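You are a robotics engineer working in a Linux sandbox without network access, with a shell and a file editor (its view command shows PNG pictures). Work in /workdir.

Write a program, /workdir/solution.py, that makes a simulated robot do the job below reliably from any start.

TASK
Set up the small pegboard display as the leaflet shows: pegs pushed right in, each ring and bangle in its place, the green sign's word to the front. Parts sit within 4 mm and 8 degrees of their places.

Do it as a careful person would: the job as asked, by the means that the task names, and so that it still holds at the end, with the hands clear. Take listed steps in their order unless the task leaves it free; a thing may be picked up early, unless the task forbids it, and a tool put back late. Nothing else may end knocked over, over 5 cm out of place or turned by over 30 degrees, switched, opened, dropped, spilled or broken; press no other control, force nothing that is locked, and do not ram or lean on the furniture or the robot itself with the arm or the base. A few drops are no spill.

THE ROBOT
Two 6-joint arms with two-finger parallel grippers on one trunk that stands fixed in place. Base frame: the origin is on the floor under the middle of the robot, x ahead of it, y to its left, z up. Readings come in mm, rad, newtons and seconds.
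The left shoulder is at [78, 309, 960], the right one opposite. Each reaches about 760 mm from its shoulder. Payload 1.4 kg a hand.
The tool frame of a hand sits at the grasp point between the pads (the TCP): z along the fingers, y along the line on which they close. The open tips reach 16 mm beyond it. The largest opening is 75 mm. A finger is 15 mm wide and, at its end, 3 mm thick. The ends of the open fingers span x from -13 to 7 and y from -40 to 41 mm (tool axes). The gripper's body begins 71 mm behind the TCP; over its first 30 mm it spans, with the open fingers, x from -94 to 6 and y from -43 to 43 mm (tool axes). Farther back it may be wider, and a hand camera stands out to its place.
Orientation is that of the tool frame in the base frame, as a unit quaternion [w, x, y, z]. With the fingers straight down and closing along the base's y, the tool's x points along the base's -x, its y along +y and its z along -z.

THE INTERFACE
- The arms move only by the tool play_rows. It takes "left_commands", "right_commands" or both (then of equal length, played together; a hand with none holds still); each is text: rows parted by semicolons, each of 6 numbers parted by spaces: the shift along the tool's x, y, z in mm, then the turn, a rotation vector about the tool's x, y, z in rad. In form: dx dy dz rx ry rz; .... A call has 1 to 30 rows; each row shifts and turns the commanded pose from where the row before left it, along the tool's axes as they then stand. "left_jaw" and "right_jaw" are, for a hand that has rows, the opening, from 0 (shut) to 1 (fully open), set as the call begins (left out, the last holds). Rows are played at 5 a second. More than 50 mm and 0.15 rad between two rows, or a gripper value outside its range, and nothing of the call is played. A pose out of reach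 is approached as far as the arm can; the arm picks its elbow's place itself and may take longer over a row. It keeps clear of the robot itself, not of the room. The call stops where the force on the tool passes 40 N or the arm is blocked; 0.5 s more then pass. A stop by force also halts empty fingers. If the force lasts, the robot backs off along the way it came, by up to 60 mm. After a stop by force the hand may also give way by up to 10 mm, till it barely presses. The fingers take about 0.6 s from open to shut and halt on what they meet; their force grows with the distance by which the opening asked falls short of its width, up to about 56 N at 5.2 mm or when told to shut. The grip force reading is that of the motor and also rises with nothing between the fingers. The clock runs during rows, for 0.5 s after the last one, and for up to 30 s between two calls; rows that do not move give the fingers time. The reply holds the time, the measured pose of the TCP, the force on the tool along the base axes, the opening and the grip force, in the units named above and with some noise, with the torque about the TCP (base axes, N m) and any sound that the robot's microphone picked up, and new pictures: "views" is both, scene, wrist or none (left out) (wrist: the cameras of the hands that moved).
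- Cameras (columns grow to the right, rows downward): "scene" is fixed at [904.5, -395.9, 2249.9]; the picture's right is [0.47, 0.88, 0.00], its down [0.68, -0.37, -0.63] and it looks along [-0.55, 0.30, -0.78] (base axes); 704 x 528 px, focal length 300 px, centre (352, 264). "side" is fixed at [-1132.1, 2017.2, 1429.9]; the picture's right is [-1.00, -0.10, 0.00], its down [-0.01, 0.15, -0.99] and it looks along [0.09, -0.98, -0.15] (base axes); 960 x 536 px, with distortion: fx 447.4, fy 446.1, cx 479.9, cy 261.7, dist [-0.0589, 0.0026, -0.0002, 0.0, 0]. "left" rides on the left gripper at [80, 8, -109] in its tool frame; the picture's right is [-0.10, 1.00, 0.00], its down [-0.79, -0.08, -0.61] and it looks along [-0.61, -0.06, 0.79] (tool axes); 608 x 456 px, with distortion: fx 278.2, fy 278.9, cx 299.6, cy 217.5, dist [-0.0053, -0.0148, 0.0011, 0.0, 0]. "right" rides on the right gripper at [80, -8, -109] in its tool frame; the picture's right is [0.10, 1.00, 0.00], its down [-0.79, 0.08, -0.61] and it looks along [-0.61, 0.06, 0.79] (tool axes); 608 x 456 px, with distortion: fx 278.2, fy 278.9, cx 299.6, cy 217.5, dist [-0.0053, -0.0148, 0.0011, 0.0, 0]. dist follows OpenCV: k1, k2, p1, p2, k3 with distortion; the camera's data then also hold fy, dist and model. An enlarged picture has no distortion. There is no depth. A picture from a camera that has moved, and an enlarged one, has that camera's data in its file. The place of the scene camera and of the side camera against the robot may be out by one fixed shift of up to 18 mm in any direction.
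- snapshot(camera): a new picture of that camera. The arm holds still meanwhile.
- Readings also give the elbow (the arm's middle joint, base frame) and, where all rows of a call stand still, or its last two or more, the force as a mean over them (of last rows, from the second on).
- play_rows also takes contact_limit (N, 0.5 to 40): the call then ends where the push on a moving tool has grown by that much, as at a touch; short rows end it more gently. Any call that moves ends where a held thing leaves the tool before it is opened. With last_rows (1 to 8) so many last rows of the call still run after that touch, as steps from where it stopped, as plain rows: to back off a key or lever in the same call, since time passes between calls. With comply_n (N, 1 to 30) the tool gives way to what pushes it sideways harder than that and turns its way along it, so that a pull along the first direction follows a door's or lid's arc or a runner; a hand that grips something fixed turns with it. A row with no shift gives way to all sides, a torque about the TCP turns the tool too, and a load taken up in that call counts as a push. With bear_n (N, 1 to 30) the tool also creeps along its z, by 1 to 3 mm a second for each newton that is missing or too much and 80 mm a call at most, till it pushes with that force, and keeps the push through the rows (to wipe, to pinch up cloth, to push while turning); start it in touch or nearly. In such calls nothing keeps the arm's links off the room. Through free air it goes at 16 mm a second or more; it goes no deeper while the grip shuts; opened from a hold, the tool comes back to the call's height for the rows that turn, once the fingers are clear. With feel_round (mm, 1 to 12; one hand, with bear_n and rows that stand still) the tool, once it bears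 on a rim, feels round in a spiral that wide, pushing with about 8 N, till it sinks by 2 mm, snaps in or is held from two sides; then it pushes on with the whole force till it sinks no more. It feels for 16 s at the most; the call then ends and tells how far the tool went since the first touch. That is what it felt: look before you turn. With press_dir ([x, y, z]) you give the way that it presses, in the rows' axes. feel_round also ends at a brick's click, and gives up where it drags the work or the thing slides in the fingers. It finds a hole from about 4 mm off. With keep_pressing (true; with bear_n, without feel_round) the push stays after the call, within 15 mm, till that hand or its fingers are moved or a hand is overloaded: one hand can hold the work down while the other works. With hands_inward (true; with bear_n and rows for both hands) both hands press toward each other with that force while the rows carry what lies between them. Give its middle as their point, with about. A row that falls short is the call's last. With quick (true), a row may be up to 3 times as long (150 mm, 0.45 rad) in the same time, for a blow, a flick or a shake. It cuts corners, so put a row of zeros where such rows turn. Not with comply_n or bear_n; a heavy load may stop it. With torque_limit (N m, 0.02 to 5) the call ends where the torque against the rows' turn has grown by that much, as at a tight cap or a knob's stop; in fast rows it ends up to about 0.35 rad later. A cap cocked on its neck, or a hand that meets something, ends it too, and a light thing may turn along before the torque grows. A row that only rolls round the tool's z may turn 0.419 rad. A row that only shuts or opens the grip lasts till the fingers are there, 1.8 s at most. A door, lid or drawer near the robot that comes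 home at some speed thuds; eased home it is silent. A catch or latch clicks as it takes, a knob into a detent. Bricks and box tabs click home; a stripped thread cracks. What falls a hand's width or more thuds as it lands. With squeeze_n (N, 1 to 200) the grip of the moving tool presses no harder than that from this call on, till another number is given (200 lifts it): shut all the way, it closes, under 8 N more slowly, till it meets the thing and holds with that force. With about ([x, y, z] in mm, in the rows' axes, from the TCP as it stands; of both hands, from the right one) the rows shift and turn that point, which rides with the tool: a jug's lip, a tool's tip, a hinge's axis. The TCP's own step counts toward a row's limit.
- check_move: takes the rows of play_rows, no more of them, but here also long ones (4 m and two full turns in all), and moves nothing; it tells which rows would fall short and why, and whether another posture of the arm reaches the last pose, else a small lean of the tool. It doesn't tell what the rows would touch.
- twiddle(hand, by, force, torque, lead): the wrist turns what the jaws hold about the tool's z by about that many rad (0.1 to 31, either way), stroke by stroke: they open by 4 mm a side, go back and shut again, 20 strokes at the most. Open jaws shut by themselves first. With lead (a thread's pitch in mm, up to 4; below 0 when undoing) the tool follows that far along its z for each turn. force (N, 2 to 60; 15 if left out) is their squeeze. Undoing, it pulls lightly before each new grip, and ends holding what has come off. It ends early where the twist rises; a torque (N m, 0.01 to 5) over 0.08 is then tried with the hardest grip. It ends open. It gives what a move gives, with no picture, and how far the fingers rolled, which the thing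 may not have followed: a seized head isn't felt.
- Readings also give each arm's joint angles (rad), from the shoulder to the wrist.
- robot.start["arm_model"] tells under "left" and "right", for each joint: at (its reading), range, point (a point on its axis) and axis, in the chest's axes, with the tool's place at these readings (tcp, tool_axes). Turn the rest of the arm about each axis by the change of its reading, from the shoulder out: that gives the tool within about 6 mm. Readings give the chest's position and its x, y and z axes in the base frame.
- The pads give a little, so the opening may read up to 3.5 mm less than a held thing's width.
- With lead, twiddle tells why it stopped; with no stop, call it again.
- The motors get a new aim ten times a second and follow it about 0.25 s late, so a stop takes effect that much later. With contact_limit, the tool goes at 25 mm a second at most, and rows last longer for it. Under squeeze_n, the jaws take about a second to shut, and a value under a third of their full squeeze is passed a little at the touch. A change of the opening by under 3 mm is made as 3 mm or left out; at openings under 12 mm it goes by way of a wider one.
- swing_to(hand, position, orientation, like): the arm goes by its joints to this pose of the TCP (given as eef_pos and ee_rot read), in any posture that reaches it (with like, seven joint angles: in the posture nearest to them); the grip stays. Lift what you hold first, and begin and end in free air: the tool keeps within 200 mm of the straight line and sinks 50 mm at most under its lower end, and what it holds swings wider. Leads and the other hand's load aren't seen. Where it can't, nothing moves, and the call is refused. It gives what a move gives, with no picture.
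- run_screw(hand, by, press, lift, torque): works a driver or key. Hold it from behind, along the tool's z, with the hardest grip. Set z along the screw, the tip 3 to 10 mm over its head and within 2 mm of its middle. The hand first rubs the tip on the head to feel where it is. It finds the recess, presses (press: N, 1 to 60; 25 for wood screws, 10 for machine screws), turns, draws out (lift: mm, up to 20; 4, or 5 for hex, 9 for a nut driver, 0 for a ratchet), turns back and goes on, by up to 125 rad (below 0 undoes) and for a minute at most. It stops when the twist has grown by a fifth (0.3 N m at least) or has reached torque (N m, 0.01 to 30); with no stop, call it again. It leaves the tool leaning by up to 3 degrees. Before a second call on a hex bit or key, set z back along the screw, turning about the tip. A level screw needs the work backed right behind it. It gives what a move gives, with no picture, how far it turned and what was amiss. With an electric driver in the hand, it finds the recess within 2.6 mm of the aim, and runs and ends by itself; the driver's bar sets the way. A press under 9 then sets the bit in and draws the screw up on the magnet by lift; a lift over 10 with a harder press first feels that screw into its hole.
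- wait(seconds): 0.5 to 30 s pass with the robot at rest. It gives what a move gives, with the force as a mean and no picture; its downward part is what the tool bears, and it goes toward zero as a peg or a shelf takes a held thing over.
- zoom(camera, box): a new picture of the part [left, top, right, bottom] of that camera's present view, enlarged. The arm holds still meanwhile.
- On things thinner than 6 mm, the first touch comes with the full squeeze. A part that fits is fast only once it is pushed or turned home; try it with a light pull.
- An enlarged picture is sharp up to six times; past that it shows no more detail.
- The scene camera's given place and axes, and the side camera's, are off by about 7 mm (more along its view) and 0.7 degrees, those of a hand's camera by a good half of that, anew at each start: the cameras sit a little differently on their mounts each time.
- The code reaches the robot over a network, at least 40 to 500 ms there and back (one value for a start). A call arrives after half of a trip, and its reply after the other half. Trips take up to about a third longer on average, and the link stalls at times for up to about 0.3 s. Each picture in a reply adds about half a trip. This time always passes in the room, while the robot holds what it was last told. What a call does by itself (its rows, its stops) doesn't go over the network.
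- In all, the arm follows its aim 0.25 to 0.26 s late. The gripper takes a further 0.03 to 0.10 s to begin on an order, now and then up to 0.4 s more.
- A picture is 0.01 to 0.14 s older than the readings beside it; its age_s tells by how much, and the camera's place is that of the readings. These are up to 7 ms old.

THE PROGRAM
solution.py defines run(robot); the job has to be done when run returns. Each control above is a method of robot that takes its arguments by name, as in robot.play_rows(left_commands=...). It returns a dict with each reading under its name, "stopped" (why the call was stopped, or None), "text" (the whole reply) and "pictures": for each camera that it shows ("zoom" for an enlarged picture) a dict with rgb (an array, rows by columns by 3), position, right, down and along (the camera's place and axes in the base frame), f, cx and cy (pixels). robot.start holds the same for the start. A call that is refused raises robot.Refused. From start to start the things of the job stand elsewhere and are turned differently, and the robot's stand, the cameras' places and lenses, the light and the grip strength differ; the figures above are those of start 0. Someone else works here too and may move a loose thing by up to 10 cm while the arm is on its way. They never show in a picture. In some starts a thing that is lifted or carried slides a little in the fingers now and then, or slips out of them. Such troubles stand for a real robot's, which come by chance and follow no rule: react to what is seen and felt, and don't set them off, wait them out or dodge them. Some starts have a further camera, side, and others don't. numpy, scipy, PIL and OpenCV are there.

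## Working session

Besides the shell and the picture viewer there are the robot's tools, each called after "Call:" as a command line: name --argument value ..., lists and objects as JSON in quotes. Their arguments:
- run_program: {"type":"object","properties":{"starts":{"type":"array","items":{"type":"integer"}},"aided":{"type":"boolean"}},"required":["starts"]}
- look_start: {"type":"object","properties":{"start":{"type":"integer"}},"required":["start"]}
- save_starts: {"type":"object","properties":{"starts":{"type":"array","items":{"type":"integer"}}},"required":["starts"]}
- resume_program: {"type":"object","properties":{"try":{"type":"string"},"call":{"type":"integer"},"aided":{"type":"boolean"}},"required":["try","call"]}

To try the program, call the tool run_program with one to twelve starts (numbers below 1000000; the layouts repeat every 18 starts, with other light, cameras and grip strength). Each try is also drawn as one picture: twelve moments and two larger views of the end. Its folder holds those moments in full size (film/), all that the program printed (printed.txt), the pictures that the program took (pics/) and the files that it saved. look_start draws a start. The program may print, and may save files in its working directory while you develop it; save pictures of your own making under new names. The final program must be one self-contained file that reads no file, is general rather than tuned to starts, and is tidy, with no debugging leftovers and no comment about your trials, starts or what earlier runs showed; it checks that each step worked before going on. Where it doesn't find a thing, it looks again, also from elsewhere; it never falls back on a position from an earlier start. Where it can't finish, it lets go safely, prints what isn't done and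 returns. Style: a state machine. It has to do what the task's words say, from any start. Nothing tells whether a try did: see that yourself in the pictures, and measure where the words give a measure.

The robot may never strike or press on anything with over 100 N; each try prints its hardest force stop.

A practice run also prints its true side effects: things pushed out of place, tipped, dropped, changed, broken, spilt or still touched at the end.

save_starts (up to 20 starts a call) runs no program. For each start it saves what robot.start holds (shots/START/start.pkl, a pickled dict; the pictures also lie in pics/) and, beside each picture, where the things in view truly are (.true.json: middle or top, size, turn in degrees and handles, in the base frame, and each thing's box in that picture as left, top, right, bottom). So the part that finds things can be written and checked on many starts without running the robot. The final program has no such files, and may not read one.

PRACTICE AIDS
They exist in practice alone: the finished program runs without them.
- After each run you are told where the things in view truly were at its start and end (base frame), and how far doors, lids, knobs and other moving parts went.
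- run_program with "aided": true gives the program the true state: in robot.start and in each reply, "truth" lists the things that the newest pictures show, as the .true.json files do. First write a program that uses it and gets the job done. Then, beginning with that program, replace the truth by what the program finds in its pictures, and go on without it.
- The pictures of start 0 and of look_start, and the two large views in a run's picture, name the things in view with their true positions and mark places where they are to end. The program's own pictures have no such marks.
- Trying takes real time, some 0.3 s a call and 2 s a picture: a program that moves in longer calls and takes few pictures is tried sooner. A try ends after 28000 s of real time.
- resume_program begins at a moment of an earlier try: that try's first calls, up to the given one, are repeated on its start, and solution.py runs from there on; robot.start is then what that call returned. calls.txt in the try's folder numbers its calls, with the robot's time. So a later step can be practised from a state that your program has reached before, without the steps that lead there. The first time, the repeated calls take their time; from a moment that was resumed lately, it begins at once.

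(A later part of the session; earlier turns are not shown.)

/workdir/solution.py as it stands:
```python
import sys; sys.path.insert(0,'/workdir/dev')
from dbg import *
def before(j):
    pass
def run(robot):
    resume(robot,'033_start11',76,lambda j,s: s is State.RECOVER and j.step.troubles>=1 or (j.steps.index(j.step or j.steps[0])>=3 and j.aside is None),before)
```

```bash
cd /workdir; cat dev/job.py
```

```text
from act import *
from enum import Enum, auto
#BEGIN


# ---------------------------------------------------------------- the job

SURVEY = {
    "right": [[-0.34, -0.23, 2.52, 0.54, 0.75, 1.67], [0.59, 0.58, 1.29, 0.74, 1.14, 1.46],
              [1.01, 0.34, 1.33, 1.12, 1.49, 0.37], [0.29, 0.54, 1.17, 1.2, 1.81, -0.19],
              [0.88, 0.69, 0.84, 1.11, 1.96, -1.36], [0.56, 0.32, 1.38, 1.26, 2.06, -1.69],
              [1.35, -0.16, 2.02, 1.26, 2.31, -1.6], [1.34, -0.8, 2.34, 0.92, 2.13, -1.59],
              [1.1, 0.21, 2.22, 0.79, 2.3, -1.15], [1.24, 0.33, 2.3, -0.3, 2.42, -1.72],
              [0.72, 0.09, 2.54, -0.3, 2.03, -1.58], [0.4, -0.3, 2.2, 0.6, 1.57, 0.0]],
    "left": [[0.39, -0.24, 2.05, 0.85, 2.32, -1.57], [0.22, 0.09, 1.68, 1.29, 2.26, -1.71],
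             [-0.62, 0.72, 0.9, 0.99, 1.86, -1.77], [-0.85, 0.55, 1.0, 1.27, 1.69, 0.12],
             [-0.16, 0.28, 1.16, 1.33, 1.53, 0.3], [-1.4, 0.34, 1.31, 1.33, 1.03, 1.41],
             [-0.87, 0.57, 1.12, 0.8, 1.27, 1.72], [-1.3, 0.21, 1.67, 1.27, 0.93, 1.53],
             [-1.12, 0.48, 2.11, -0.05, 0.72, 1.59], [-1.4, 0.1, 2.35, -0.2, 1.0, 1.3],
             [-1.32, -0.5, 2.25, 1.13, 0.77, 1.6], [-0.7, -0.5, 2.0, 0.9, 1.57, 0.0]]}
# Until the bench has been seen, the arms keep out of where low things, the board and the leaflet may stand.
UNSEEN = [Box(shift(665, 0, 750), (535, 1000, 50)), Box(shift(515, 325, 845), (315, 175, 145)),
          Box(shift(885, 0, 840), (315, 1000, 140))]
PATIENCE = 6


def parked(arm):
    return np.array([0.6 * arm.sign, -0.6, 1.9, 1.2, np.pi / 2, 0])


class Goal:
    """Where a thing is to go: a pose on another thing or on the bench; final if the leaflet shows it there."""

    def __init__(self, thing, host, local, final=True):
        self.thing, self.host, self.local, self.final = thing, host, local, final
        self.done, self.troubles = False, 0

    @property
    def place(self):
        return self.local if self.host is None else self.host.pose @ self.local

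    def station(self, board):
        return destination(self.thing, self.place, board) if self.final else lying(self.thing, self.place)

    def misfit(self):
        """Distance (mm) and angle (degrees) of the thing from its place."""
        off = inv(self.place) @ self.thing.pose
        if isinstance(self.thing.shape, Turned):
            angle = np.degrees(np.arccos(min(abs(off[2, 2]) if self.thing.shape.bore else off[2, 2], 1)))
        else:
            angle = min(np.degrees(np.linalg.norm(log((off @ like)[:3, :3]))) for like in self.thing.likes())
        return np.linalg.norm(off[:3, 3]), angle


def leaflet(bench):
    """The steps of the leaflet in their order."""
    board, cones, rings = bench.board, bench.all("cone"), bench.all("ring")
    rings = min(rings, rings[::-1], key=lambda r: sum(np.sum((a.pose - b.pose)[:3, 3] ** 2) for a, b in zip(r, cones)))
    return ([Goal(board, bench.foot, SEAT)]
            + [Goal(peg, board, peg_place(hole)) for peg, hole in zip(bench.all("peg"), PEG_HOLES)]
            + [Goal(bench.shelf, board, SHELF_PLACE)]
            + [goal for ring, cone, recess in zip(rings, cones, RECESSES)
               for goal in (Goal(ring, cone, RING_PLACE), Goal(cone, bench.shelf, recess))]
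            + [Goal(bangle, board, bangle_place(bangle.kind)) for bangle in bench.all("bangle")]
            + [Goal(bench.sign, board, SIGN_PLACE)])


class State(Enum):
    SURVEY = auto()
    PREPARE = auto()
    SLIDE = auto()
    CHOOSE = auto()
    PICK = auto()
    CARRY = auto()
    HAND_OVER = auto()
    PLACE = auto()
    RECOVER = auto()
    SEARCH = auto()
    INSPECT = auto()
    FINISH = auto()


class Job:
    """The state machine. Each state is the method of its name and returns the next state."""

    def __init__(self, robot):
        self.arms = left, right = [Arm(robot, "left"), Arm(robot, "right")]
        left.other, right.other = right, left
        self.bench, self.steps = None, []
        self.step = self.goal = self.like = self.meeting = self.trouble = self.missing = None
        self.course, self.aside, self.prepared, self.slides = None, None, False, 0
        self.exits = {left: [], right: []}

    def run(self, state=State.SURVEY):
        while state is not None:
            state = self.enter(state)

    def enter(self, state):
        try:
            return getattr(self, state.name.lower())()
        except Trouble as trouble:
            print("%s: %s" % (state.name.lower(), trouble))
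            self.trouble = trouble
            return State.RECOVER

    # ------------------------------------------------------------ helpers of the states

    def withdraw(self, arm):
        """Backs out of a tight place by the way that was noted on coming in."""
        exits, self.exits[arm] = self.exits[arm], []
        for T in exits:
            move(arm, T)

    def park(self, arm):
        self.withdraw(arm)
        if np.abs(arm.q - parked(arm)).max() > 0.15:
            arm.go(parked(arm), self.bench.solids())

    def travel(self, arm, goal):
        """Takes an arm, with what it holds, by a free way to a pose or posture."""
        held = next((t for t in self.bench.things if t.holder is arm), None)
        self.withdraw(arm)
        if not any(t.holder is arm.other for t in self.bench.things):
            self.park(arm.other)
        upright = held.local[:3, 2] if held and held.kind in ("cone", "board") else None
        arm.go(goal, self.bench.solids(), 20.0 if held is self.bench.board else 35.0, upright=upright)

    def planned_board(self):
        """The pose that the board has or will have in the foot."""
        if self.bench.board.carrier is self.bench.foot:
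            return self.bench.board.pose
        return (self.bench.foot.pose if self.course is None else standing(self.course[-1])) @ SEAT

    def later(self, thing):
        """The solids that will be there when a thing's turn comes."""
        bench, solids = self.bench, []
        F = self.planned_board() @ inv(SEAT)
        parts = [(bench.foot, F)] + display(bench, F)
        turn_of = next(k for k, (t, _) in enumerate(parts) if t is thing or t.kind == "cone" == ("cone" if thing.kind == "ring" else ""))
        for t, T in parts[:turn_of]:
            solids += t.solids(T)
        return solids + bench.solids(thing, *(t for t, _ in parts[:turn_of]))

    def transfer(self):
        thing = self.step.thing
        if self.aside is None:
            return Transfer(self.bench, self.arms, thing, self.step.station(self.planned_board()))
        B = self.planned_board()
        T = next((T for t, T in display(self.bench, B @ inv(SEAT)) if t is thing), self.step.place)
        return Transfer(self.bench, self.arms, thing, destination(thing, T, B), self.later(thing))

    def approach(self, arm, thing, grip, station, like):
        """Brings the open hand round a thing, looking at it on the way; tells whether it had stayed in its place."""
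        arm.grip(grip.opening, rows=2)
        for hover in (1, 0):
            before, stops = thing.pose, station().backed(station().poses[like] @ grip.pose)
            if hover:
                self.travel(arm, stops[hover])
            else:
                move(arm, stops[hover])
            self.exits[arm] = list(stops[1:])
            if not sight(self.bench, thing, [picture(arm, around(thing, 40 if hover else 15))]):
                raise Lost(thing)
            if np.linalg.norm(thing.pose[:3, 3] - before[:3, 3]) > 7:
                return False
        tool = station().poses[like] @ grip.pose
        self.exits[arm] = list(station().backed(tool))
        back = unit(self.exits[arm][0][:3, 3] - tool[:3, 3])
        if thing.kind == "foot":
            close_in(arm, moved(tool, 8 * back), 2 * back)
            move(arm, tool, 4.0, learn=0)
        else:
            close_in(arm, tool, 3 * back)
        return True

    def inspect_hand(self, thing):
        """Measures how a thing sits in the hand. The board is too near the hand's camera for that."""
        view = picture(thing.holder, around(thing, 10))
        if not holds(thing.holder, thing.grip):
            raise Lost(thing)
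        if thing is not self.bench.board and not sight(self.bench, thing, [view]):
            sight(self.bench, thing, [view], 14.0)
        bear(self.bench, thing)

    def watchers(self, arm, goal):
        """The hands whose cameras show a thing at its place; the other hand is brought there if it is needed."""
        if not goal.final or goal.thing.kind not in ("board", "sign"):
            return [arm]
        point = apply(goal.place, (0, 0, -60) if goal.thing.kind == "board" else (0, 0, -30))
        direction = goal.place[:3, :3] @ (-1, 0.4 * arm.other.sign, 0.5 if goal.thing.kind == "board" else 0.1)
        q = vantage(arm.other, point, direction, 290.0, self.bench.solids(), [])
        if q is None:
            raise Trouble("the other hand cannot see the %s" % goal.thing.kind)
        arm.other.go(q, self.bench.solids())
        return [arm.other] + [arm] * (goal.thing.kind == "sign")

    def observe(self, viewer, goal):
        """Measures a thing near its place and the thing that it goes on, both in one picture."""
        thing, host, bench = goal.thing, goal.host, self.bench
        points = np.vstack([around(thing, 8), apply(goal.place, CORNERS * (thing.shape.half + 8))])
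        if host is bench.board:
            points = np.vstack([points, apply(host.pose, CORNERS * [9, 55, 55] + goal.local[:3, 3] * [0, 1, 1])])
        view = picture(viewer, points)
        if thing.holder and not holds(thing.holder, thing.grip):
            raise Lost(thing)
        if host is bench.shelf:
            sight(bench, bench.board, [view])
        if host is not None and not sight(bench, host, [view]):
            raise Lost(host)
        if not sight(bench, thing, [view]) and not sight(bench, thing, [view], 14.0):
            raise Lost(thing)
        if thing.holder:
            bear(bench, thing)

    # ------------------------------------------------------------ the states

    def survey(self):
        left, right = self.arms
        left.follow([left.q - [0, 0.3, 0, 0, 0, 0]])
        left.go(parked(left), UNSEEN)
        views = []
        for arm in (right, left):
            for q in SURVEY[arm.name]:
                arm.go(q, UNSEEN)
                views.append(picture(arm))
            arm.go(parked(arm), UNSEEN)
        calibrate(views)
        balance(views)
        self.bench = Bench([Thing(kind, T) for kind, T in inventory(views)], views)
        self.steps = leaflet(self.bench)
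        for arm in self.arms:
            arm.postures = easy_postures(arm)
        return State.PREPARE

    def prepare(self):
        """Gets the foot to where the arms reach all of the display, and fetches what the display would shut in."""
        bench = self.bench
        self.step, self.aside = self.steps[0], None
        if awkwardness(bench, self.arms, bench.foot.pose) > 2.2 + 0.2 * self.slides:
            corners, blocking = foot_plan(bench, self.arms)
            self.course = np.vstack([corners[0]] + [sweep(a, b)[1:] for a, b in zip(corners, corners[1:])])
            if not blocking:
                return State.SLIDE
            thing, keep_out = blocking[0], [Box(F, FOOT.half + 10) for F in standing(self.course[::-2])]
        else:
            self.course, keep_out = None, []
            thing = next((s.thing for s in self.steps if s.thing.kind != "board" and self.shut_in(s.thing)), None)
            if thing is None:
                self.prepared = True
                return State.CHOOSE
        self.step, self.aside = next(s for s in self.steps if s.thing is thing), keep_out
        return State.PICK

    def shut_in(self, thing):
        """Whether the hands will not get at a thing once the parts before it are mounted."""
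        solids, (station, grips) = self.later(thing), source(self.bench, thing)
        costs = [min(rate(arm, grips, station, solids).min() for arm in self.arms)]
        if thing.kind == "cone":
            station = Station(thing.pose @ RING_PLACE @ thing.likes(), [45 * UP])
            costs.append(min(rate(arm, GRIPS["ring"], station, solids).min() for arm in self.arms))
        return max(costs) > 3.5

    def slide(self):
        bench, foot = self.bench, self.bench.foot
        self.slides += 1
        arm, grip, n = stroke(bench, self.arms, self.course)
        if arm is None:
            raise Trouble("no hand can slide the foot")
        if self.approach(arm, foot, grip, lambda: Station(foot.pose, [0 * UP]), 0):
            arm.grip(0)
            if holds(arm, grip):
                drag(arm, foot, grip, self.course[:n])
            unload(arm)
            arm.grip(grip.opening)
            self.exits[arm] = [moved(arm.pose, d) for d in ABOVE]
            self.withdraw(arm)
            if not sight(bench, foot, [picture(arm)], 14.0):
                raise Lost(foot)
        return State.PREPARE

    def choose(self):
        if not self.prepared:
            return State.PREPARE
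        self.step, self.aside = next((s for s in self.steps if not s.done and s.troubles < PATIENCE), None), None
        return State.INSPECT if self.step is None else State.PICK

    def pick(self):
        bench, thing, plan = self.bench, self.step.thing, self.transfer()
        cost, arm, grip, like = plan.pick() if self.aside is None else (np.inf, None, None, None)
        if arm is None:
            cost, arm, grip, like = plan.pick(plan.rests(self.aside))
        if arm is None:
            raise Trouble("no hand can take the %s" % thing.kind)
        if not self.approach(arm, thing, grip, lambda: source(bench, thing)[0], like):
            return State.PICK
        station = source(bench, thing)[0]
        arm.grip(0)
        if not holds(arm, grip):
            arm.grip(grip.opening)
            raise Lost(thing)
        attach(bench, thing, station.poses[like], arm, grip)
        self.exits[arm] = [moved(arm.pose, d) for d in station.way]
        self.withdraw(arm)
        return State.CARRY

    def carry(self):
        """Measures how the thing sits in the hand and decides how it gets on from there."""
        bench, thing, plan = self.bench, self.step.thing, self.transfer()
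        arm = thing.holder
        self.inspect_hand(thing)
        grip = Grip(inv(thing.local), thing.grip.opening, thing.grip.width, places=thing.grip.places)
        if self.aside is None:
            costs = plan.placing(arm, [grip])[0]
            if np.isfinite(costs.min()):
                self.goal, self.like = self.step, int(costs.argmin())
                return State.PLACE
            cost, *self.meeting = plan.handing(arm, grip)
            if np.isfinite(cost):
                return State.HAND_OVER
        rests = plan.rests(self.aside)
        costs = rate(arm, [grip], rests, plan.solids)[0]
        if np.isinf(costs.min()):
            raise Trouble("the %s cannot be set down" % thing.kind)
        T = rests.poses[costs.argmin()]
        host = bench.shelf if thing.kind == "cone" and T[2, 3] > TABLE + 60 else None
        self.goal, self.like = Goal(thing, host, T if host is None else inv(host.pose) @ T, False), 0
        return State.PLACE

    def hand_over(self):
        bench, thing, (posture, grip) = self.bench, self.step.thing, self.meeting
        giver, taker = thing.holder, thing.holder.other
        self.travel(giver, posture)
        self.inspect_hand(thing)
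        tool = thing.pose @ grip.pose
        taker.grip(grip.opening, rows=2)
        self.travel(taker, tool @ shift(z=-55))
        self.exits[taker] = [tool @ shift(z=-55)]
        close_in(taker, tool, -3 * tool[:3, 2], 1.0)
        taker.grip(0)
        if not holds(taker, grip):
            taker.grip(grip.opening)
            raise Trouble("the other hand misses the %s" % thing.kind)
        opening, self.exits[taker] = thing.grip.opening, []
        attach(bench, thing, thing.pose, taker, grip)
        unload(giver)
        giver.grip(opening)
        self.exits[giver] = [giver.pose @ shift(z=-55)]
        self.park(giver)
        return State.CARRY

    def place(self):
        bench, goal, thing = self.bench, self.goal, self.goal.thing
        arm = thing.holder

        def station():
            return goal.station(self.planned_board())

        def stops():
            return [moved(station().poses[self.like] @ inv(thing.local), d) for d in station().way]

        self.travel(arm, stops()[1])
        viewers = self.watchers(arm, goal)
        self.observe(viewers[0], goal)
        self.exits[arm] = stops()[1:]
        move(arm, stops()[0])
        for viewer in viewers:
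            self.observe(viewer, goal)
        self.exits[arm] = stops()
        place = station().poses[self.like]
        if goal.final and thing is bench.board:
            seat_board(arm, thing, place)
        elif goal.final and thing is bench.sign:
            seat_sign(arm, thing, place)
        elif goal.final and thing.kind == "peg":
            seat_peg(bench, arm, thing, lambda: station().poses[self.like])
        else:
            lower(arm, thing, place, {"ring": 8.0, "shelf": 6.0}.get(thing.kind, 4.0))
        unload(arm)
        arm.grip(thing.grip.opening)
        thing.put(station().poses[self.like] if goal.final else thing.pose, goal.host)
        self.exits[arm] = list(station().backed(arm.pose))
        if goal.final and thing.kind == "peg":
            press_peg(bench, arm, thing, thing.pose)
        self.withdraw(arm)
        self.observe(viewers[0], goal)
        if goal.final:
            distance, angle = goal.misfit()
            if distance > 3.0 or angle > 6.0:
                raise Trouble("the %s is off by %.1f mm and %.0f degrees" % (thing.kind, distance, angle))
            goal.done = True
        return State.CHOOSE

    def recover(self):
        """Backs out, and goes on from where the thing now is."""
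        self.step.troubles += 1
        thing = self.step.thing
        arm = thing.holder
        if arm:
            arm.rest(2)
            if not holds(arm, thing.grip):
                unload(arm)
                thing.put(thing.pose)
                self.trouble = Lost(thing)
        for arm in self.arms:
            self.withdraw(arm)
        if self.step.troubles >= PATIENCE:
            return State.FINISH
        if isinstance(self.trouble, Lost) and not self.trouble.thing.holder:
            self.missing = self.trouble.thing
            return State.SEARCH
        return State.CARRY if thing.holder else State.CHOOSE

    def search(self):
        bench = self.bench
        thing = bench.foot if self.missing.carrier is bench.foot else self.missing
        middle = np.r_[thing.pose[:2, 3], TABLE + 20]
        area = tuple(middle[[0, 0, 1, 1]] + np.array([-1, 1, -1, 1]) * (130 + thing.shape.half.max()))
        free = [arm for arm in self.arms if not any(t.holder is arm for t in bench.things)]
        arm, views = min(free, key=lambda a: np.linalg.norm(a.base[:3, 3] - middle)), []
        rise = 0.4 if thing is bench.board else 1
        for direction in ((-0.3, 0, 1), (-0.6, -0.7, rise), (-0.6, 0.7, rise), (0, -1, rise)):
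            q = vantage(arm, middle, direction, 260.0, bench.solids(), bench.screens(thing))
            if q is not None:
                self.travel(arm, q)
                views.append(picture(arm))
                if len(views) > 1 and relocate(bench, thing, views, area):
                    self.prepared &= thing is not bench.foot or bench.board.carrier is not None
                    return State.CARRY if self.step.thing.holder else State.CHOOSE
        raise Lost(thing)

    def inspect(self):
        return State.FINISH

    def finish(self):
        for arm in self.arms:
            self.park(arm)
        for step in self.steps:
            if not step.done:
                print("not done: the %s is not in its place" % step.thing.kind)


def run(robot):
    Job(robot).run()
```

```bash
cd /workdir; cat dev/see.py dev/find.py; cat dev/rec.py; cat tmp/res.sh
```

```text
from cal import *
#BEGIN


# ---------------------------------------------------------------- shapes of the parts

def circle(centre, u, v, radius, n):
    """Points and tangents of a circle in the plane of the unit vectors u and v."""
    a = (np.arange(n) + 0.5)[:, None] * 2 * np.pi / n
    return centre + radius * (np.cos(a) * u + np.sin(a) * v), np.cos(a) * v - np.sin(a) * u


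class Block:
    """A box about its middle, less some boxes (middle, half size) and bores (middle, axis, radius, half length)."""

    def __init__(self, size, cuts=(), bores=(), spacing=4.0):
        self.half, self.bores = np.array(size) / 2, bores
        self.cuts = [(np.array(c, float), np.array(h, float)) for c, h in cuts]
        points, tangents = [], []
        for middle, half in [(np.zeros(3), self.half)] + self.cuts:
            low, high = np.maximum(middle - half, -self.half), np.minimum(middle + half, self.half)
            for k, (along, u, v) in enumerate(np.roll(np.eye(3), -k, 0) for k in range(3)):
                n = max(3, int((high - low)[k] / spacing))
                line = (low[k] + (high - low)[k] * (np.arange(n) + 0.5) / n)[:, None] * along
                for corner in (a * u + b * v for a in (low, high) for b in (low, high)):
                    around = sum(self.inside(line + corner + 0.2 * (a * u + b * v)) * 1 for a in (-1, 1) for b in (-1, 1))
                    points.append((line + corner)[around % 2 == 1])
                    tangents.append(np.tile(along, (len(points[-1]), 1)))
        for middle, axis, radius, length in bores:
            along, u, v = np.roll(np.eye(3), -axis, 0)
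            for end in (-1, 1):
                if abs(middle[axis] + end * length) >= self.half[axis]:
                    centre = np.array(middle) * (1 - along) + end * along * self.half
                    for found, part in zip((points, tangents), circle(centre, u, v, radius, 12 + int(radius))):
                        found.append(part)
        self.points, self.tangents = np.vstack(points), np.vstack(tangents)

    def inside(self, p):
        solid = np.all(np.abs(p) < self.half, -1)
        for middle, half in self.cuts:
            solid &= np.any(np.abs(p - middle) > half, -1)
        candidates = p[solid]
        kept = np.ones(len(candidates), bool)
        for middle, axis, radius, length in self.bores:
            d = (candidates - middle) ** 2
            kept &= (d[:, axis] > length ** 2) | (d.sum(1) - d[:, axis] > radius ** 2)
        solid[solid] = kept
        return solid

    def edges(self, eye):
        return self.points, self.tangents, np.ones(len(self.points), bool)


class Turned:
    """A body turned about z, from its outline of (radius, z) with z rising; it may have a bore."""

    def __init__(self, outline, bore=0.0, creases=()):
        self.r, self.z = np.array(outline, float).T
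        self.bore, self.half = bore, np.array([self.r.max(), self.r.max(), self.z.max()])
        rims = list(outline) + ([(bore, self.z[0]), (bore, self.z[-1])] if bore else [])
        circles = [circle([0, 0, z], np.eye(3)[0], np.eye(3)[1], r, 28 + int(r)) for r, z in rims]
        self.points, self.tangents = (np.vstack(part) for part in zip(*circles))
        self.sharp = np.concatenate([[k in creases or k >= len(outline)] * len(c[0]) for k, c in enumerate(circles)])

    def inside(self, p):
        r = np.hypot(p[..., 0], p[..., 1])
        return (r < np.interp(p[..., 2], self.z, self.r, 0, 0)) & (r > self.bore)

    def edges(self, eye):
        z = np.arange(self.z[0] + 0.4, self.z[-1], 1.5)
        r = np.interp(z, self.z, self.r)
        slope = (np.interp(z + 0.05, self.z, self.r) - r) / 0.05
        c = (r - slope * (z - eye[2])) / max(np.hypot(eye[0], eye[1]), 1e-6)
        z, r, slope, c = (np.tile(v[np.abs(c) < 1], 2) for v in (z, r, slope, c))
        a = np.arctan2(eye[1], eye[0]) + np.arccos(c) * np.repeat([-1, 1], len(c) // 2)
        points = np.c_[r * np.cos(a), r * np.sin(a), z]
        tangents = unit(np.c_[slope * np.cos(a), slope * np.sin(a), np.ones(len(a))])
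        return np.vstack([self.points, points]), np.vstack([self.tangents, tangents]), np.r_[self.sharp, z > 1e9]


HOLES = {(row, column): np.array([0.0, 90.0 - 45 * column, 82.5 - 45 * row]) for row in range(4) for column in range(5)}
FOOT = Block((125, 300, 34), [((8.25, 0, 17), (9.4, 130.7, 28))], spacing=5.0)
BOARD = Block((18, 260, 235), bores=[(h, 0, 5.0, 10) for h in HOLES.values()], spacing=8.0)
SHELF = Block((50, 140, 17), [((0, y, -8.5), (30, 7.7, 7)) for y in (-45, 45)],
              [((0, y, 8.5), 2, 15.8, 3) for y in (-36, 36)], 3.0)
SIGN = Block((31.5, 140, 44), [((0, 0, -22), (9.5, 80, 12))], spacing=3.0)
PEG = Turned([(6.5, -39), (9, -36), (9, -33.2), (7, -31.5), (7, 21.2), (4.9, 21.5), (4.9, 37.2), (3.6, 39)])
CONE = Turned([(13, -24), (14, -22.5), (14, -20), (4.2, 21.5), (2.8, 23.5), (1, 24)])
RING = Turned([(10.6, -4.5), (11.4, -2.2), (11.4, 2.2), (10.6, 4.5)], 9.0, (3, 0))
BANGLE = Turned([(34, -8), (36.3, -4.5), (37, 0), (36.3, 4.5), (34, 8)], 31.0)


# ---------------------------------------------------------------- fitting a shape to pictures

def tint(rgb):
    """Brightness, redness and blueness, as logarithms."""
    r, g, b = np.moveaxis(np.log(np.asarray(rgb, np.float32) + 8), -1, 0)
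    return np.stack([(r + g + b) / 3, r - g, b - g], -1)


# Hue and its tolerance in degrees, least and greatest saturation, against the grey of the mat.
COLOURS = {"foot": (-58, 14, 0.36, 0.8), "board": (-60, 22, 0.09, 0.27), "peg": (-51, 9, 0.36, 0.85),
           "pine": (-63, 12, 0.25, 0.7), "shelf": (-39, 12, 0.2, 0.55), "cone": (146, 18, 0.22, 2.0),
           "gold": (-62, 14, 0.15, 0.8), "orange": (-61, 12, 0.55, 3.0), "pink": (22, 16, 0.25, 3.0),
           "purple": (58, 16, 0.3, 3.0), "teal": (-175, 16, 0.3, 3.0), "green": (-148, 18, 0.15, 2.0)}


def likeness(tints, colour):
    hue, tolerance, least, most = COLOURS[colour]
    off = wrap(np.arctan2(tints[..., 2], tints[..., 1]) - np.radians(hue)) / np.radians(tolerance)
    saturation = np.maximum(np.hypot(tints[..., 1], tints[..., 2]), 1e-3)
    return 1 / (1 + off ** 4) / (1 + (least / saturation) ** 8) / (1 + (saturation / most) ** 8)


def balance(views):
    """Takes each camera's grey from the mat."""
    grid = ground(220, 700, -350, 250, 6, TABLE)
    for arm in {v.arm for v in views}:
        tints = np.vstack([tint(v.sample(v.rgb, grid))[v.sample(v.open, grid) > 250] for v in views if v.arm is arm])
        bins, counts = np.unique((tints[:, 1:] / 0.04).round(), axis=0, return_counts=True)
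        arm.grey = np.median(tints[np.abs(tints[:, 1:] - 0.04 * bins[counts.argmax()]).max(1) < 0.06], 0)


def hidden(eye, points, boxes):
    return np.any([box.hides(eye, points) for box in boxes] + [np.zeros(len(points), bool)], 0)


def outline(shape, T, view, boxes):
    """Visible edge points of a shape: places, pixels, normals in the picture, and whether they bound the shape."""
    eye = apply(inv(T), view.eye)
    points, tangents, sharp = shape.edges(eye)
    world = apply(T, points)
    pixels = view.project(world)
    keep = np.all((pixels > 3) & (pixels < view.size - 4), 1) & ~hidden(view.eye, world, boxes)
    keep[keep] = view.open[tuple(pixels[keep].astype(int).T[::-1])] > 0
    back = unit(eye - points)
    keep &= np.linalg.norm(np.cross(back, tangents), axis=1) > 0.25
    points, tangents, sharp, back = points[keep], tangents[keep], sharp[keep], back[keep]
    across = unit(np.cross(back, tangents))
    steps = np.geomspace(0.4, 2 * shape.half.max(), 16)[:, None, None]
    front = np.array([shape.inside(points + s * 0.2 * across + steps * back).any(0) for s in (-1, 1)])
    behind = np.array([shape.inside(points + s * 0.2 * across - np.r_[0 * steps[:1], steps] * back).any(0) for s in (-1, 1)])
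    body = front | behind
    bound = body[0] != body[1]
    keep = bound | (sharp & ~front.all(0) & body[0])
    across *= np.where(body[1] & bound, -1, 1)[:, None]
    points, across, tangents = points[keep], across[keep], tangents[keep]
    pixels = view.project(apply(T, points))
    along = unit(view.project(apply(T, points + 0.1 * tangents)) - pixels)
    normals = along[:, ::-1] * [1, -1]
    normals *= np.sign((normals * (view.project(apply(T, points + 0.1 * across)) - pixels)).sum(1))[:, None]
    return points, pixels, normals, bound[keep]


def edge_candidates(view, colour, pixels, normals, bound, reach):
    """Offsets (px) and strengths of the colour edges on each normal within the reach."""
    step = max(0.7, reach / 28)
    s = np.arange(-int(reach / step) - 4, int(reach / step) + 5) * step
    image = view.blurred(step * 0.7)
    lines = 0
    for side in (-1.2 * step, 0, 1.2 * step):
        at = ((pixels + side * normals[:, ::-1] * [1, -1])[:, None] + s[:, None] * normals[:, None]).astype(np.float32)
        lines = lines + cv2.remap(image, at[..., 0], at[..., 1], cv2.INTER_LINEAR, borderMode=cv2.BORDER_REPLICATE) / 3
    change = np.linalg.norm(lines[:, 2:] - lines[:, :-2], axis=-1)
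    like = np.maximum(likeness(tint(lines) - view.arm.grey, colour), 0.7 * (colour == "board") * (lines.min(-1) > 215))
    peak, before, after = change[:, 3:-3], change[:, 2:-4], change[:, 4:-2]
    offsets = s[4:-4] + step * 0.5 * (before - after) / np.minimum(before + after - 2 * peak, -1e-6) * (peak >= before) * (peak > after)
    inner, outer = np.maximum(like[:, :-8], like[:, 2:-6]), like[:, 8:]
    belongs = np.where(bound[:, None], 0.3 * inner + 0.7 * np.clip(inner - outer, 0, 1), 0.6 * np.maximum(inner, outer))
    contrast = peak / (lines[:, 4:-4].mean(-1) + 40)
    strength = contrast ** 2 / (contrast ** 2 + 0.07 ** 2) * (belongs + 0.03) * (peak >= before) * (peak > after)
    return offsets, strength


class Fit:
    """A fitted pose, the share of the outline that the pictures bear out, and how much outline was in view."""

    def __init__(self, T, support, seen, spread):
        self.pose, self.support, self.seen, self.spread = T, support, seen, spread


def fit(shape, colour, start, views, freedom, reach=6.0, boxes=(), frame=None):
    """Moves a shape from its starting pose until its edges lie on those of the pictures.

    freedom: standard deviations (mm, degrees) of the pose along and about the axes of the frame."""
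    frame = start if frame is None else frame
    prior = np.diag(1 / np.r_[freedom[:3], np.radians(freedom[3:])] ** 2)
    axes, T, total = frame[:3, :3], start, np.zeros(6)
    for search in (reach, reach / 2, min(reach / 4, 1.5), 0.0):
        pivot = apply(T @ inv(start), frame[:3, 3])
        rows, candidates = [], []
        for view in views:
            points, pixels, normals, bound = outline(shape, T, view, boxes)
            if len(points) < 5:
                continue
            world = apply(T, points)
            slope = np.stack([((view.project(world + 0.1 * a) - pixels) * normals).sum(1) / 0.1 for a in np.eye(3)], 1)
            scale = np.median(np.linalg.norm(slope, axis=1))
            grain = max(0.8, 0.14 * scale)
            wide = max(search * scale, 4 * grain)
            offsets, strength = edge_candidates(view, colour, pixels, normals, bound, wide)
            best = np.argsort(-strength, 1)[:, :5]
            rows.append(np.c_[slope @ axes, np.cross(world - pivot, slope) @ axes] / grain)
            candidates.append([np.take_along_axis(offsets, best, 1) / grain, np.take_along_axis(strength, best, 1),
                               np.full((len(points), 1), wide / grain)])
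        if not rows:
            return Fit(start, 0.0, 0, np.array(freedom, float))
        J = np.vstack(rows)
        offsets, strength, wide = (np.vstack(part) for part in zip(*candidates))
        step = np.zeros(6)
        for narrow in np.geomspace(0.5, 0.18, 10):
            sigma = np.maximum(wide * narrow, 0.9)
            weight = strength * np.exp(-0.5 * ((offsets - (J @ step)[:, None]) / sigma) ** 2)
            share = weight / (weight.sum(1, keepdims=True) + 0.12)
            w = share.sum(1) / sigma[:, 0] ** 2 / 4
            aim = (share * offsets).sum(1) / (share.sum(1) + 1e-9)
            H = J.T @ (J * w[:, None]) + prior
            step = np.linalg.solve(H, J.T @ (w * aim) - prior @ total)
        total += step
        T = pose(rot(axes @ step[3:]), pivot + axes @ step[:3]) @ pose(p=-pivot) @ T
    near = np.abs(offsets - (J @ step)[:, None]) < 2
    spread = np.sqrt(np.diag(np.linalg.inv(H))) * [1, 1, 1, 57.3, 57.3, 57.3]
    return Fit(T, float(np.mean((strength * near).max(1) > 0.2)), len(J), spread)
from see import *
#BEGIN


# ---------------------------------------------------------------- finding the parts

FLAT = np.eye(4)
# Shape, colour, period of the turn about the vertical in degrees, and the ways it may lie: (orientation, height).
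KINDS = {"foot": (FOOT, "foot", 180, [(FLAT, 17.0)]),
         "board": (BOARD, "board", 180, [(FLAT, 125.0)]),
         "shelf": (SHELF, "shelf", 180, [(FLAT, 8.5)]),
         "sign": (SIGN, "green", 180, [(FLAT, 22.0)]),
         "peg": (PEG, "peg", 360, [(turn("y", 90), 19.0)]),
         "cone": (CONE, "cone", 0, [(FLAT, 24.0)]),
         "ring": (RING, "gold", 0, [(FLAT, 4.5)])}
KINDS.update({colour: (BANGLE, colour, 0, [(FLAT, 8.0)]) for colour in ("orange", "teal", "pink", "purple")})
COUNTS = {"peg": 6, "cone": 2, "ring": 2}
BENCH = (160, 860, -480, 520)
CELL = 2.0


def votes(picture, grid, views, boxes=(), steep=2):
    """Mean, over the views that see them, of a picture's values at the points of a grid."""
    total, weights = 0.0, 0.0
    for view in views:
        weight = (view.sample(view.open, grid) > 250) * np.abs(unit(grid - view.eye)[..., 2]) ** steep
        if len(boxes):
            weight[weight > 0] *= ~hidden(view.eye, grid[weight > 0], boxes)
        if weight.any():
            total, weights = total + weight * view.sample(picture(view), grid), weights + weight
    return (total / (weights + 0.012 * len(views)) + 0 * grid[..., 0]).astype(np.float32)


def coloured(colour):
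    return lambda view: likeness(tint(view.blurred(0.5)) - view.arm.grey, colour).astype(np.float32)


def holed(view):
    """Dark spots on the board's colour."""
    image = view.blurred(1.0)
    closed = cv2.morphologyEx(image, cv2.MORPH_CLOSE, np.ones((17, 17), np.uint8))
    around = cv2.erode(likeness(tint(closed) - view.arm.grey, "board"), np.ones((9, 9), np.uint8))
    return (np.clip((tint(closed) - tint(image))[..., 0] / 0.3, 0, 1) * around).astype(np.float32)


def stencil(shape, T):
    """Weights that score a shape's outline from above: positive on it, negative round it."""
    n = int((np.linalg.norm(shape.half) + 10) / CELL)
    grid = ground(-n * CELL, n * CELL + 1, -n * CELL, n * CELL + 1, CELL, 0)
    body = np.any([shape.inside(apply(inv(T), grid + z * UP)) for z in (-0.7 * shape.half.min(), 0, 3)], 0)
    away = cv2.distanceTransform(np.uint8(~body), cv2.DIST_L2, 3) * CELL
    rim = (away > 2.5) & (away < 9)
    return (body / body.sum() - rim / rim.sum()).astype(np.float32)


def peaks(scores, poses, grid, count, half):
    """The best poses by a stack of score maps, one map for each orientation."""
    best, which, found = scores.max(0), scores.argmax(0), []
    for _ in range(count):
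        at = np.unravel_index(best.argmax(), best.shape)
        found.append((float(best[at]), moved(poses[which[at]], grid[at] * [1, 1, 0])))
        best[Box(found[-1][1], half).distance(grid + found[-1][1][2, 3] * UP) < 12] = -1
    return found


def guesses(kind, views, area, count, boxes=()):
    """Rough poses of things of a kind within an area of the bench, with their scores."""
    shape, colour, period, ways = KINDS[kind]
    grid = ground(*area, CELL, 0)
    scores, poses = [], []
    for way, height in ways:
        turns = [shift(z=TABLE + height) @ turn("z", yaw) @ way for yaw in np.arange(-period / 2, period / 2 + 1e-6, 4)]
        if kind == "board":
            heights = {hole[2] for hole in HOLES.values()}
            maps = [votes(holed, grid + (TABLE + height + z) * UP, views, boxes, 0) for z in heights]
            vote = sum(cv2.GaussianBlur(cv2.dilate(m, np.ones((3, 3))), (0, 0), 2) for m in maps) / len(maps)
            for T in turns:
                steps = [(T[:3, :3] @ HOLES[0, column])[:2] / CELL for column in range(5)]
                scores.append(sum(np.roll(vote, step.round().astype(int), (0, 1)) for step in steps) / 5)
        else:
            level = TABLE + height + {"foot": 12, "sign": 16, "cone": -18}.get(kind, 1)
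            vote = votes(coloured(colour), grid + level * UP, views, boxes)
            scores += [cv2.filter2D(vote, -1, stencil(shape, pose(T[:3, :3])), borderType=cv2.BORDER_CONSTANT) for T in turns]
        poses += turns
    taken = np.any([box.distance(grid + (TABLE + 12) * UP) < 6 + shape.half.min() for box in boxes], 0)
    return peaks(np.array(scores) - taken, poses, grid, count, shape.half)


def refine(kind, T, views, boxes=(), reach=6.0, level=True):
    """Fits a thing that lies on the bench, from a rough pose."""
    shape, colour = KINDS[kind][:2]
    lift, lean = (1.0, 0.5) if level else (8.0, 2.0)
    freedom = [reach, reach, lift, lean, lean, 5.0]
    if kind == "board":
        return fit(shape, colour, T, views, [reach, reach, max(lift, 2), lean, 5.0, 5.0], reach, boxes)
    return fit(shape, colour, T, views, freedom, reach, boxes, pose(p=T[:3, 3]))


def find(kind, views, area=BENCH, count=1, boxes=(), level=True):
    """Fits of the things of a kind that the views show in an area, the most trustworthy first."""
    shape, fits = KINDS[kind][0], []
    for score, T in guesses(kind, views, area, count + 6, boxes):
        if score < 0.2 or len(fits) > count + 1 - sum(f.support > 0.8 for f in fits) // count:
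            break
        starts = [T]
        if kind in ("foot", "peg"):
            starts.append(moved(turn("z", 180) @ pose(T[:3, :3]), T[:3, 3]))
        if kind in ("sign", "shelf"):
            starts += [T @ shift(y=y) for y in (-10, 10)]
        if kind == "board":
            T = T @ shift(x=9 * np.sign(sum(T[:3, 0] @ (T[:3, 3] - v.eye) for v in views)))
            starts = [T @ shift(y=y) @ turn("y", lean) for y in (-45, 0, 45) for lean in (-3, 3)]
        best = max((refine(kind, S, views, boxes, 6.0 if level else 10.0, level) for S in starts), key=lambda f: f.support)
        best.score = score
        if not level or abs(best.pose[2, 3] - T[2, 3]) < 6:
            fits.append(best)
    fits.sort(key=lambda f: -f.support - f.score)
    return [f for n, f in enumerate(fits)
            if all(np.linalg.norm(f.pose[:3, 3] - g.pose[:3, 3]) > shape.half.min() + 8 for g in fits[:n])]


def reframe(M, views):
    """Moves the whole calibrated frame."""
    for arm in {v.arm for v in views}:
        arm.base = M @ arm.base
    for view in views:
        view.place()


def lettering(T, side, views, boxes):
    """Contrast of the print on one face of the sign; an unseen face gets a value between blank and printed."""
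    y, z = np.meshgrid(np.arange(-58.0, 59), np.arange(-9.0, 13))
    face = apply(T, np.stack([0 * y + side * SIGN.half[0], y, z], -1))
    total, weights = 0.027 * 0.005, 0.005
    for view in views:
        back = view.eye - face.mean((0, 1))
        detail = side * (back @ T[:3, 0]) / (back @ back) * view.f[0]
        seen = (view.sample(view.open, face) > 250) & ~hidden(view.eye, face.reshape(-1, 3), boxes).reshape(y.shape)
        if detail > 0.1 and seen.mean() > 0.6:
            light = tint(view.sample(view.rgb, face))[..., 0]
            marks = cv2.GaussianBlur(light - cv2.blur(light, (15, 1)), (0, 0), 1.3)
            total, weights = total + detail ** 2 * marks[seen].std(), weights + detail ** 2
    return total / weights


def level_by(things):
    """The move of the frame that puts fitted things (kind, pose) at their heights over a level bench."""
    points = np.array([T[:3, 3] for _, T in things])
    middle = points.mean(0)
    rows = np.c_[np.ones(len(points)), points[:, 1] - middle[1], middle[0] - points[:, 0]]
    short = TABLE + np.array([KINDS[kind][3][0][1] for kind, _ in things]) - points[:, 2]
    rise, *tilt = least_squares(lambda x: rows @ x - short, np.zeros(3), loss="cauchy", f_scale=0.7).x
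    return pose(rot(np.r_[tilt, 0]), middle + rise * UP) @ pose(p=-middle)


def inventory(views):
    """Levels the calibrated frame and finds the kit: a list of (kind, pose)."""
    feet = find("foot", views, level=False)
    if not feet:
        return []
    F = feet[0].pose
    reframe(shift(*F[:2, 3], TABLE + 17) @ turn("z", yaw_of(F)) @ inv(F), views)
    things, boxes = [], []
    for kind in KINDS:
        for found in find(kind, views, BENCH, COUNTS.get(kind, 1), boxes)[:COUNTS.get(kind, 1)]:
            if found.support > 0.45:
                things.append((kind, found.pose))
                boxes += [Box(found.pose, KINDS[kind][0].half)] * (kind in ("foot", "board"))

    def refined(level):
        return [(kind, refine(kind, T, views, boxes * (kind not in ("foot", "board")), 3.0, level).pose) for kind, T in things]

    M = level_by([thing for thing in refined(False) if thing[0] != "board"])
    reframe(M, views)
    things, boxes = [(kind, M @ T) for kind, T in things], [Box(M @ box.pose, box.half) for box in boxes]
    return [(kind, faced(T, views, boxes) if kind == "sign" else T) for kind, T in refined(True)]


def faced(T, views, boxes):
    """The pose of the sign, turned so that its word is on the front face."""
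    return T @ turn("z", 180) if lettering(T, 1, views, boxes) > lettering(T, -1, views, boxes) else T


def matted(view):
    tints = tint(view.blurred(1.0)) - view.arm.grey
    return np.float32((np.hypot(tints[..., 1], tints[..., 2]) < 0.075) & (tints[..., 0] < 0.22))
"development only: logs calls and saves state"
import pickle, time, io, numpy as np
np.set_printoptions(precision=2,suppress=True,linewidth=200)
class Rec:
    def __init__(s,robot):
        s.robot=robot; s.start=robot.start; s.Refused=robot.Refused; s.log=[]; s.n=0; s.truth=robot.start.get('truth')
    def __getattr__(s,name):
        if name.startswith('__'): raise AttributeError(name)
        f=getattr(s.robot,name)
        def g(**kw):
            s.n+=1; r=f(**kw)
            if r.get('truth'): s.truth=r['truth']
            s.log.append(dict(n=s.n,name=name,kw=kw,r={k:v for k,v in r.items() if k!='pictures'}))
            return r
        return g
    def save(s): pickle.dump(s.log,open('log.pkl','wb'))
    def mark(s,tag,state):
        class P(pickle.Pickler):
            def persistent_id(self,o): return 'robot' if o is s else None
        with open('mark_%s.pkl'%tag,'wb') as f: P(f).dump((s.n,s.start,state))
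        print('MARK',tag,s.n)
    def load(s,path):
        class U(pickle.Unpickler):
            def persistent_load(self,o): return s
        s.n,s.start,state=U(open(path,'rb')).load(); return state
#!/bin/bash
# usage: res.sh folder call 'stop expression' ['before statement']
cat > /workdir/solution.py <<EOT
import sys; sys.path.insert(0,'/workdir/dev')
from dbg import *
def before(j):
    ${4:-pass}
def run(robot):
    resume(robot,'$1',$2,lambda j,s: $3,before)
EOT
```

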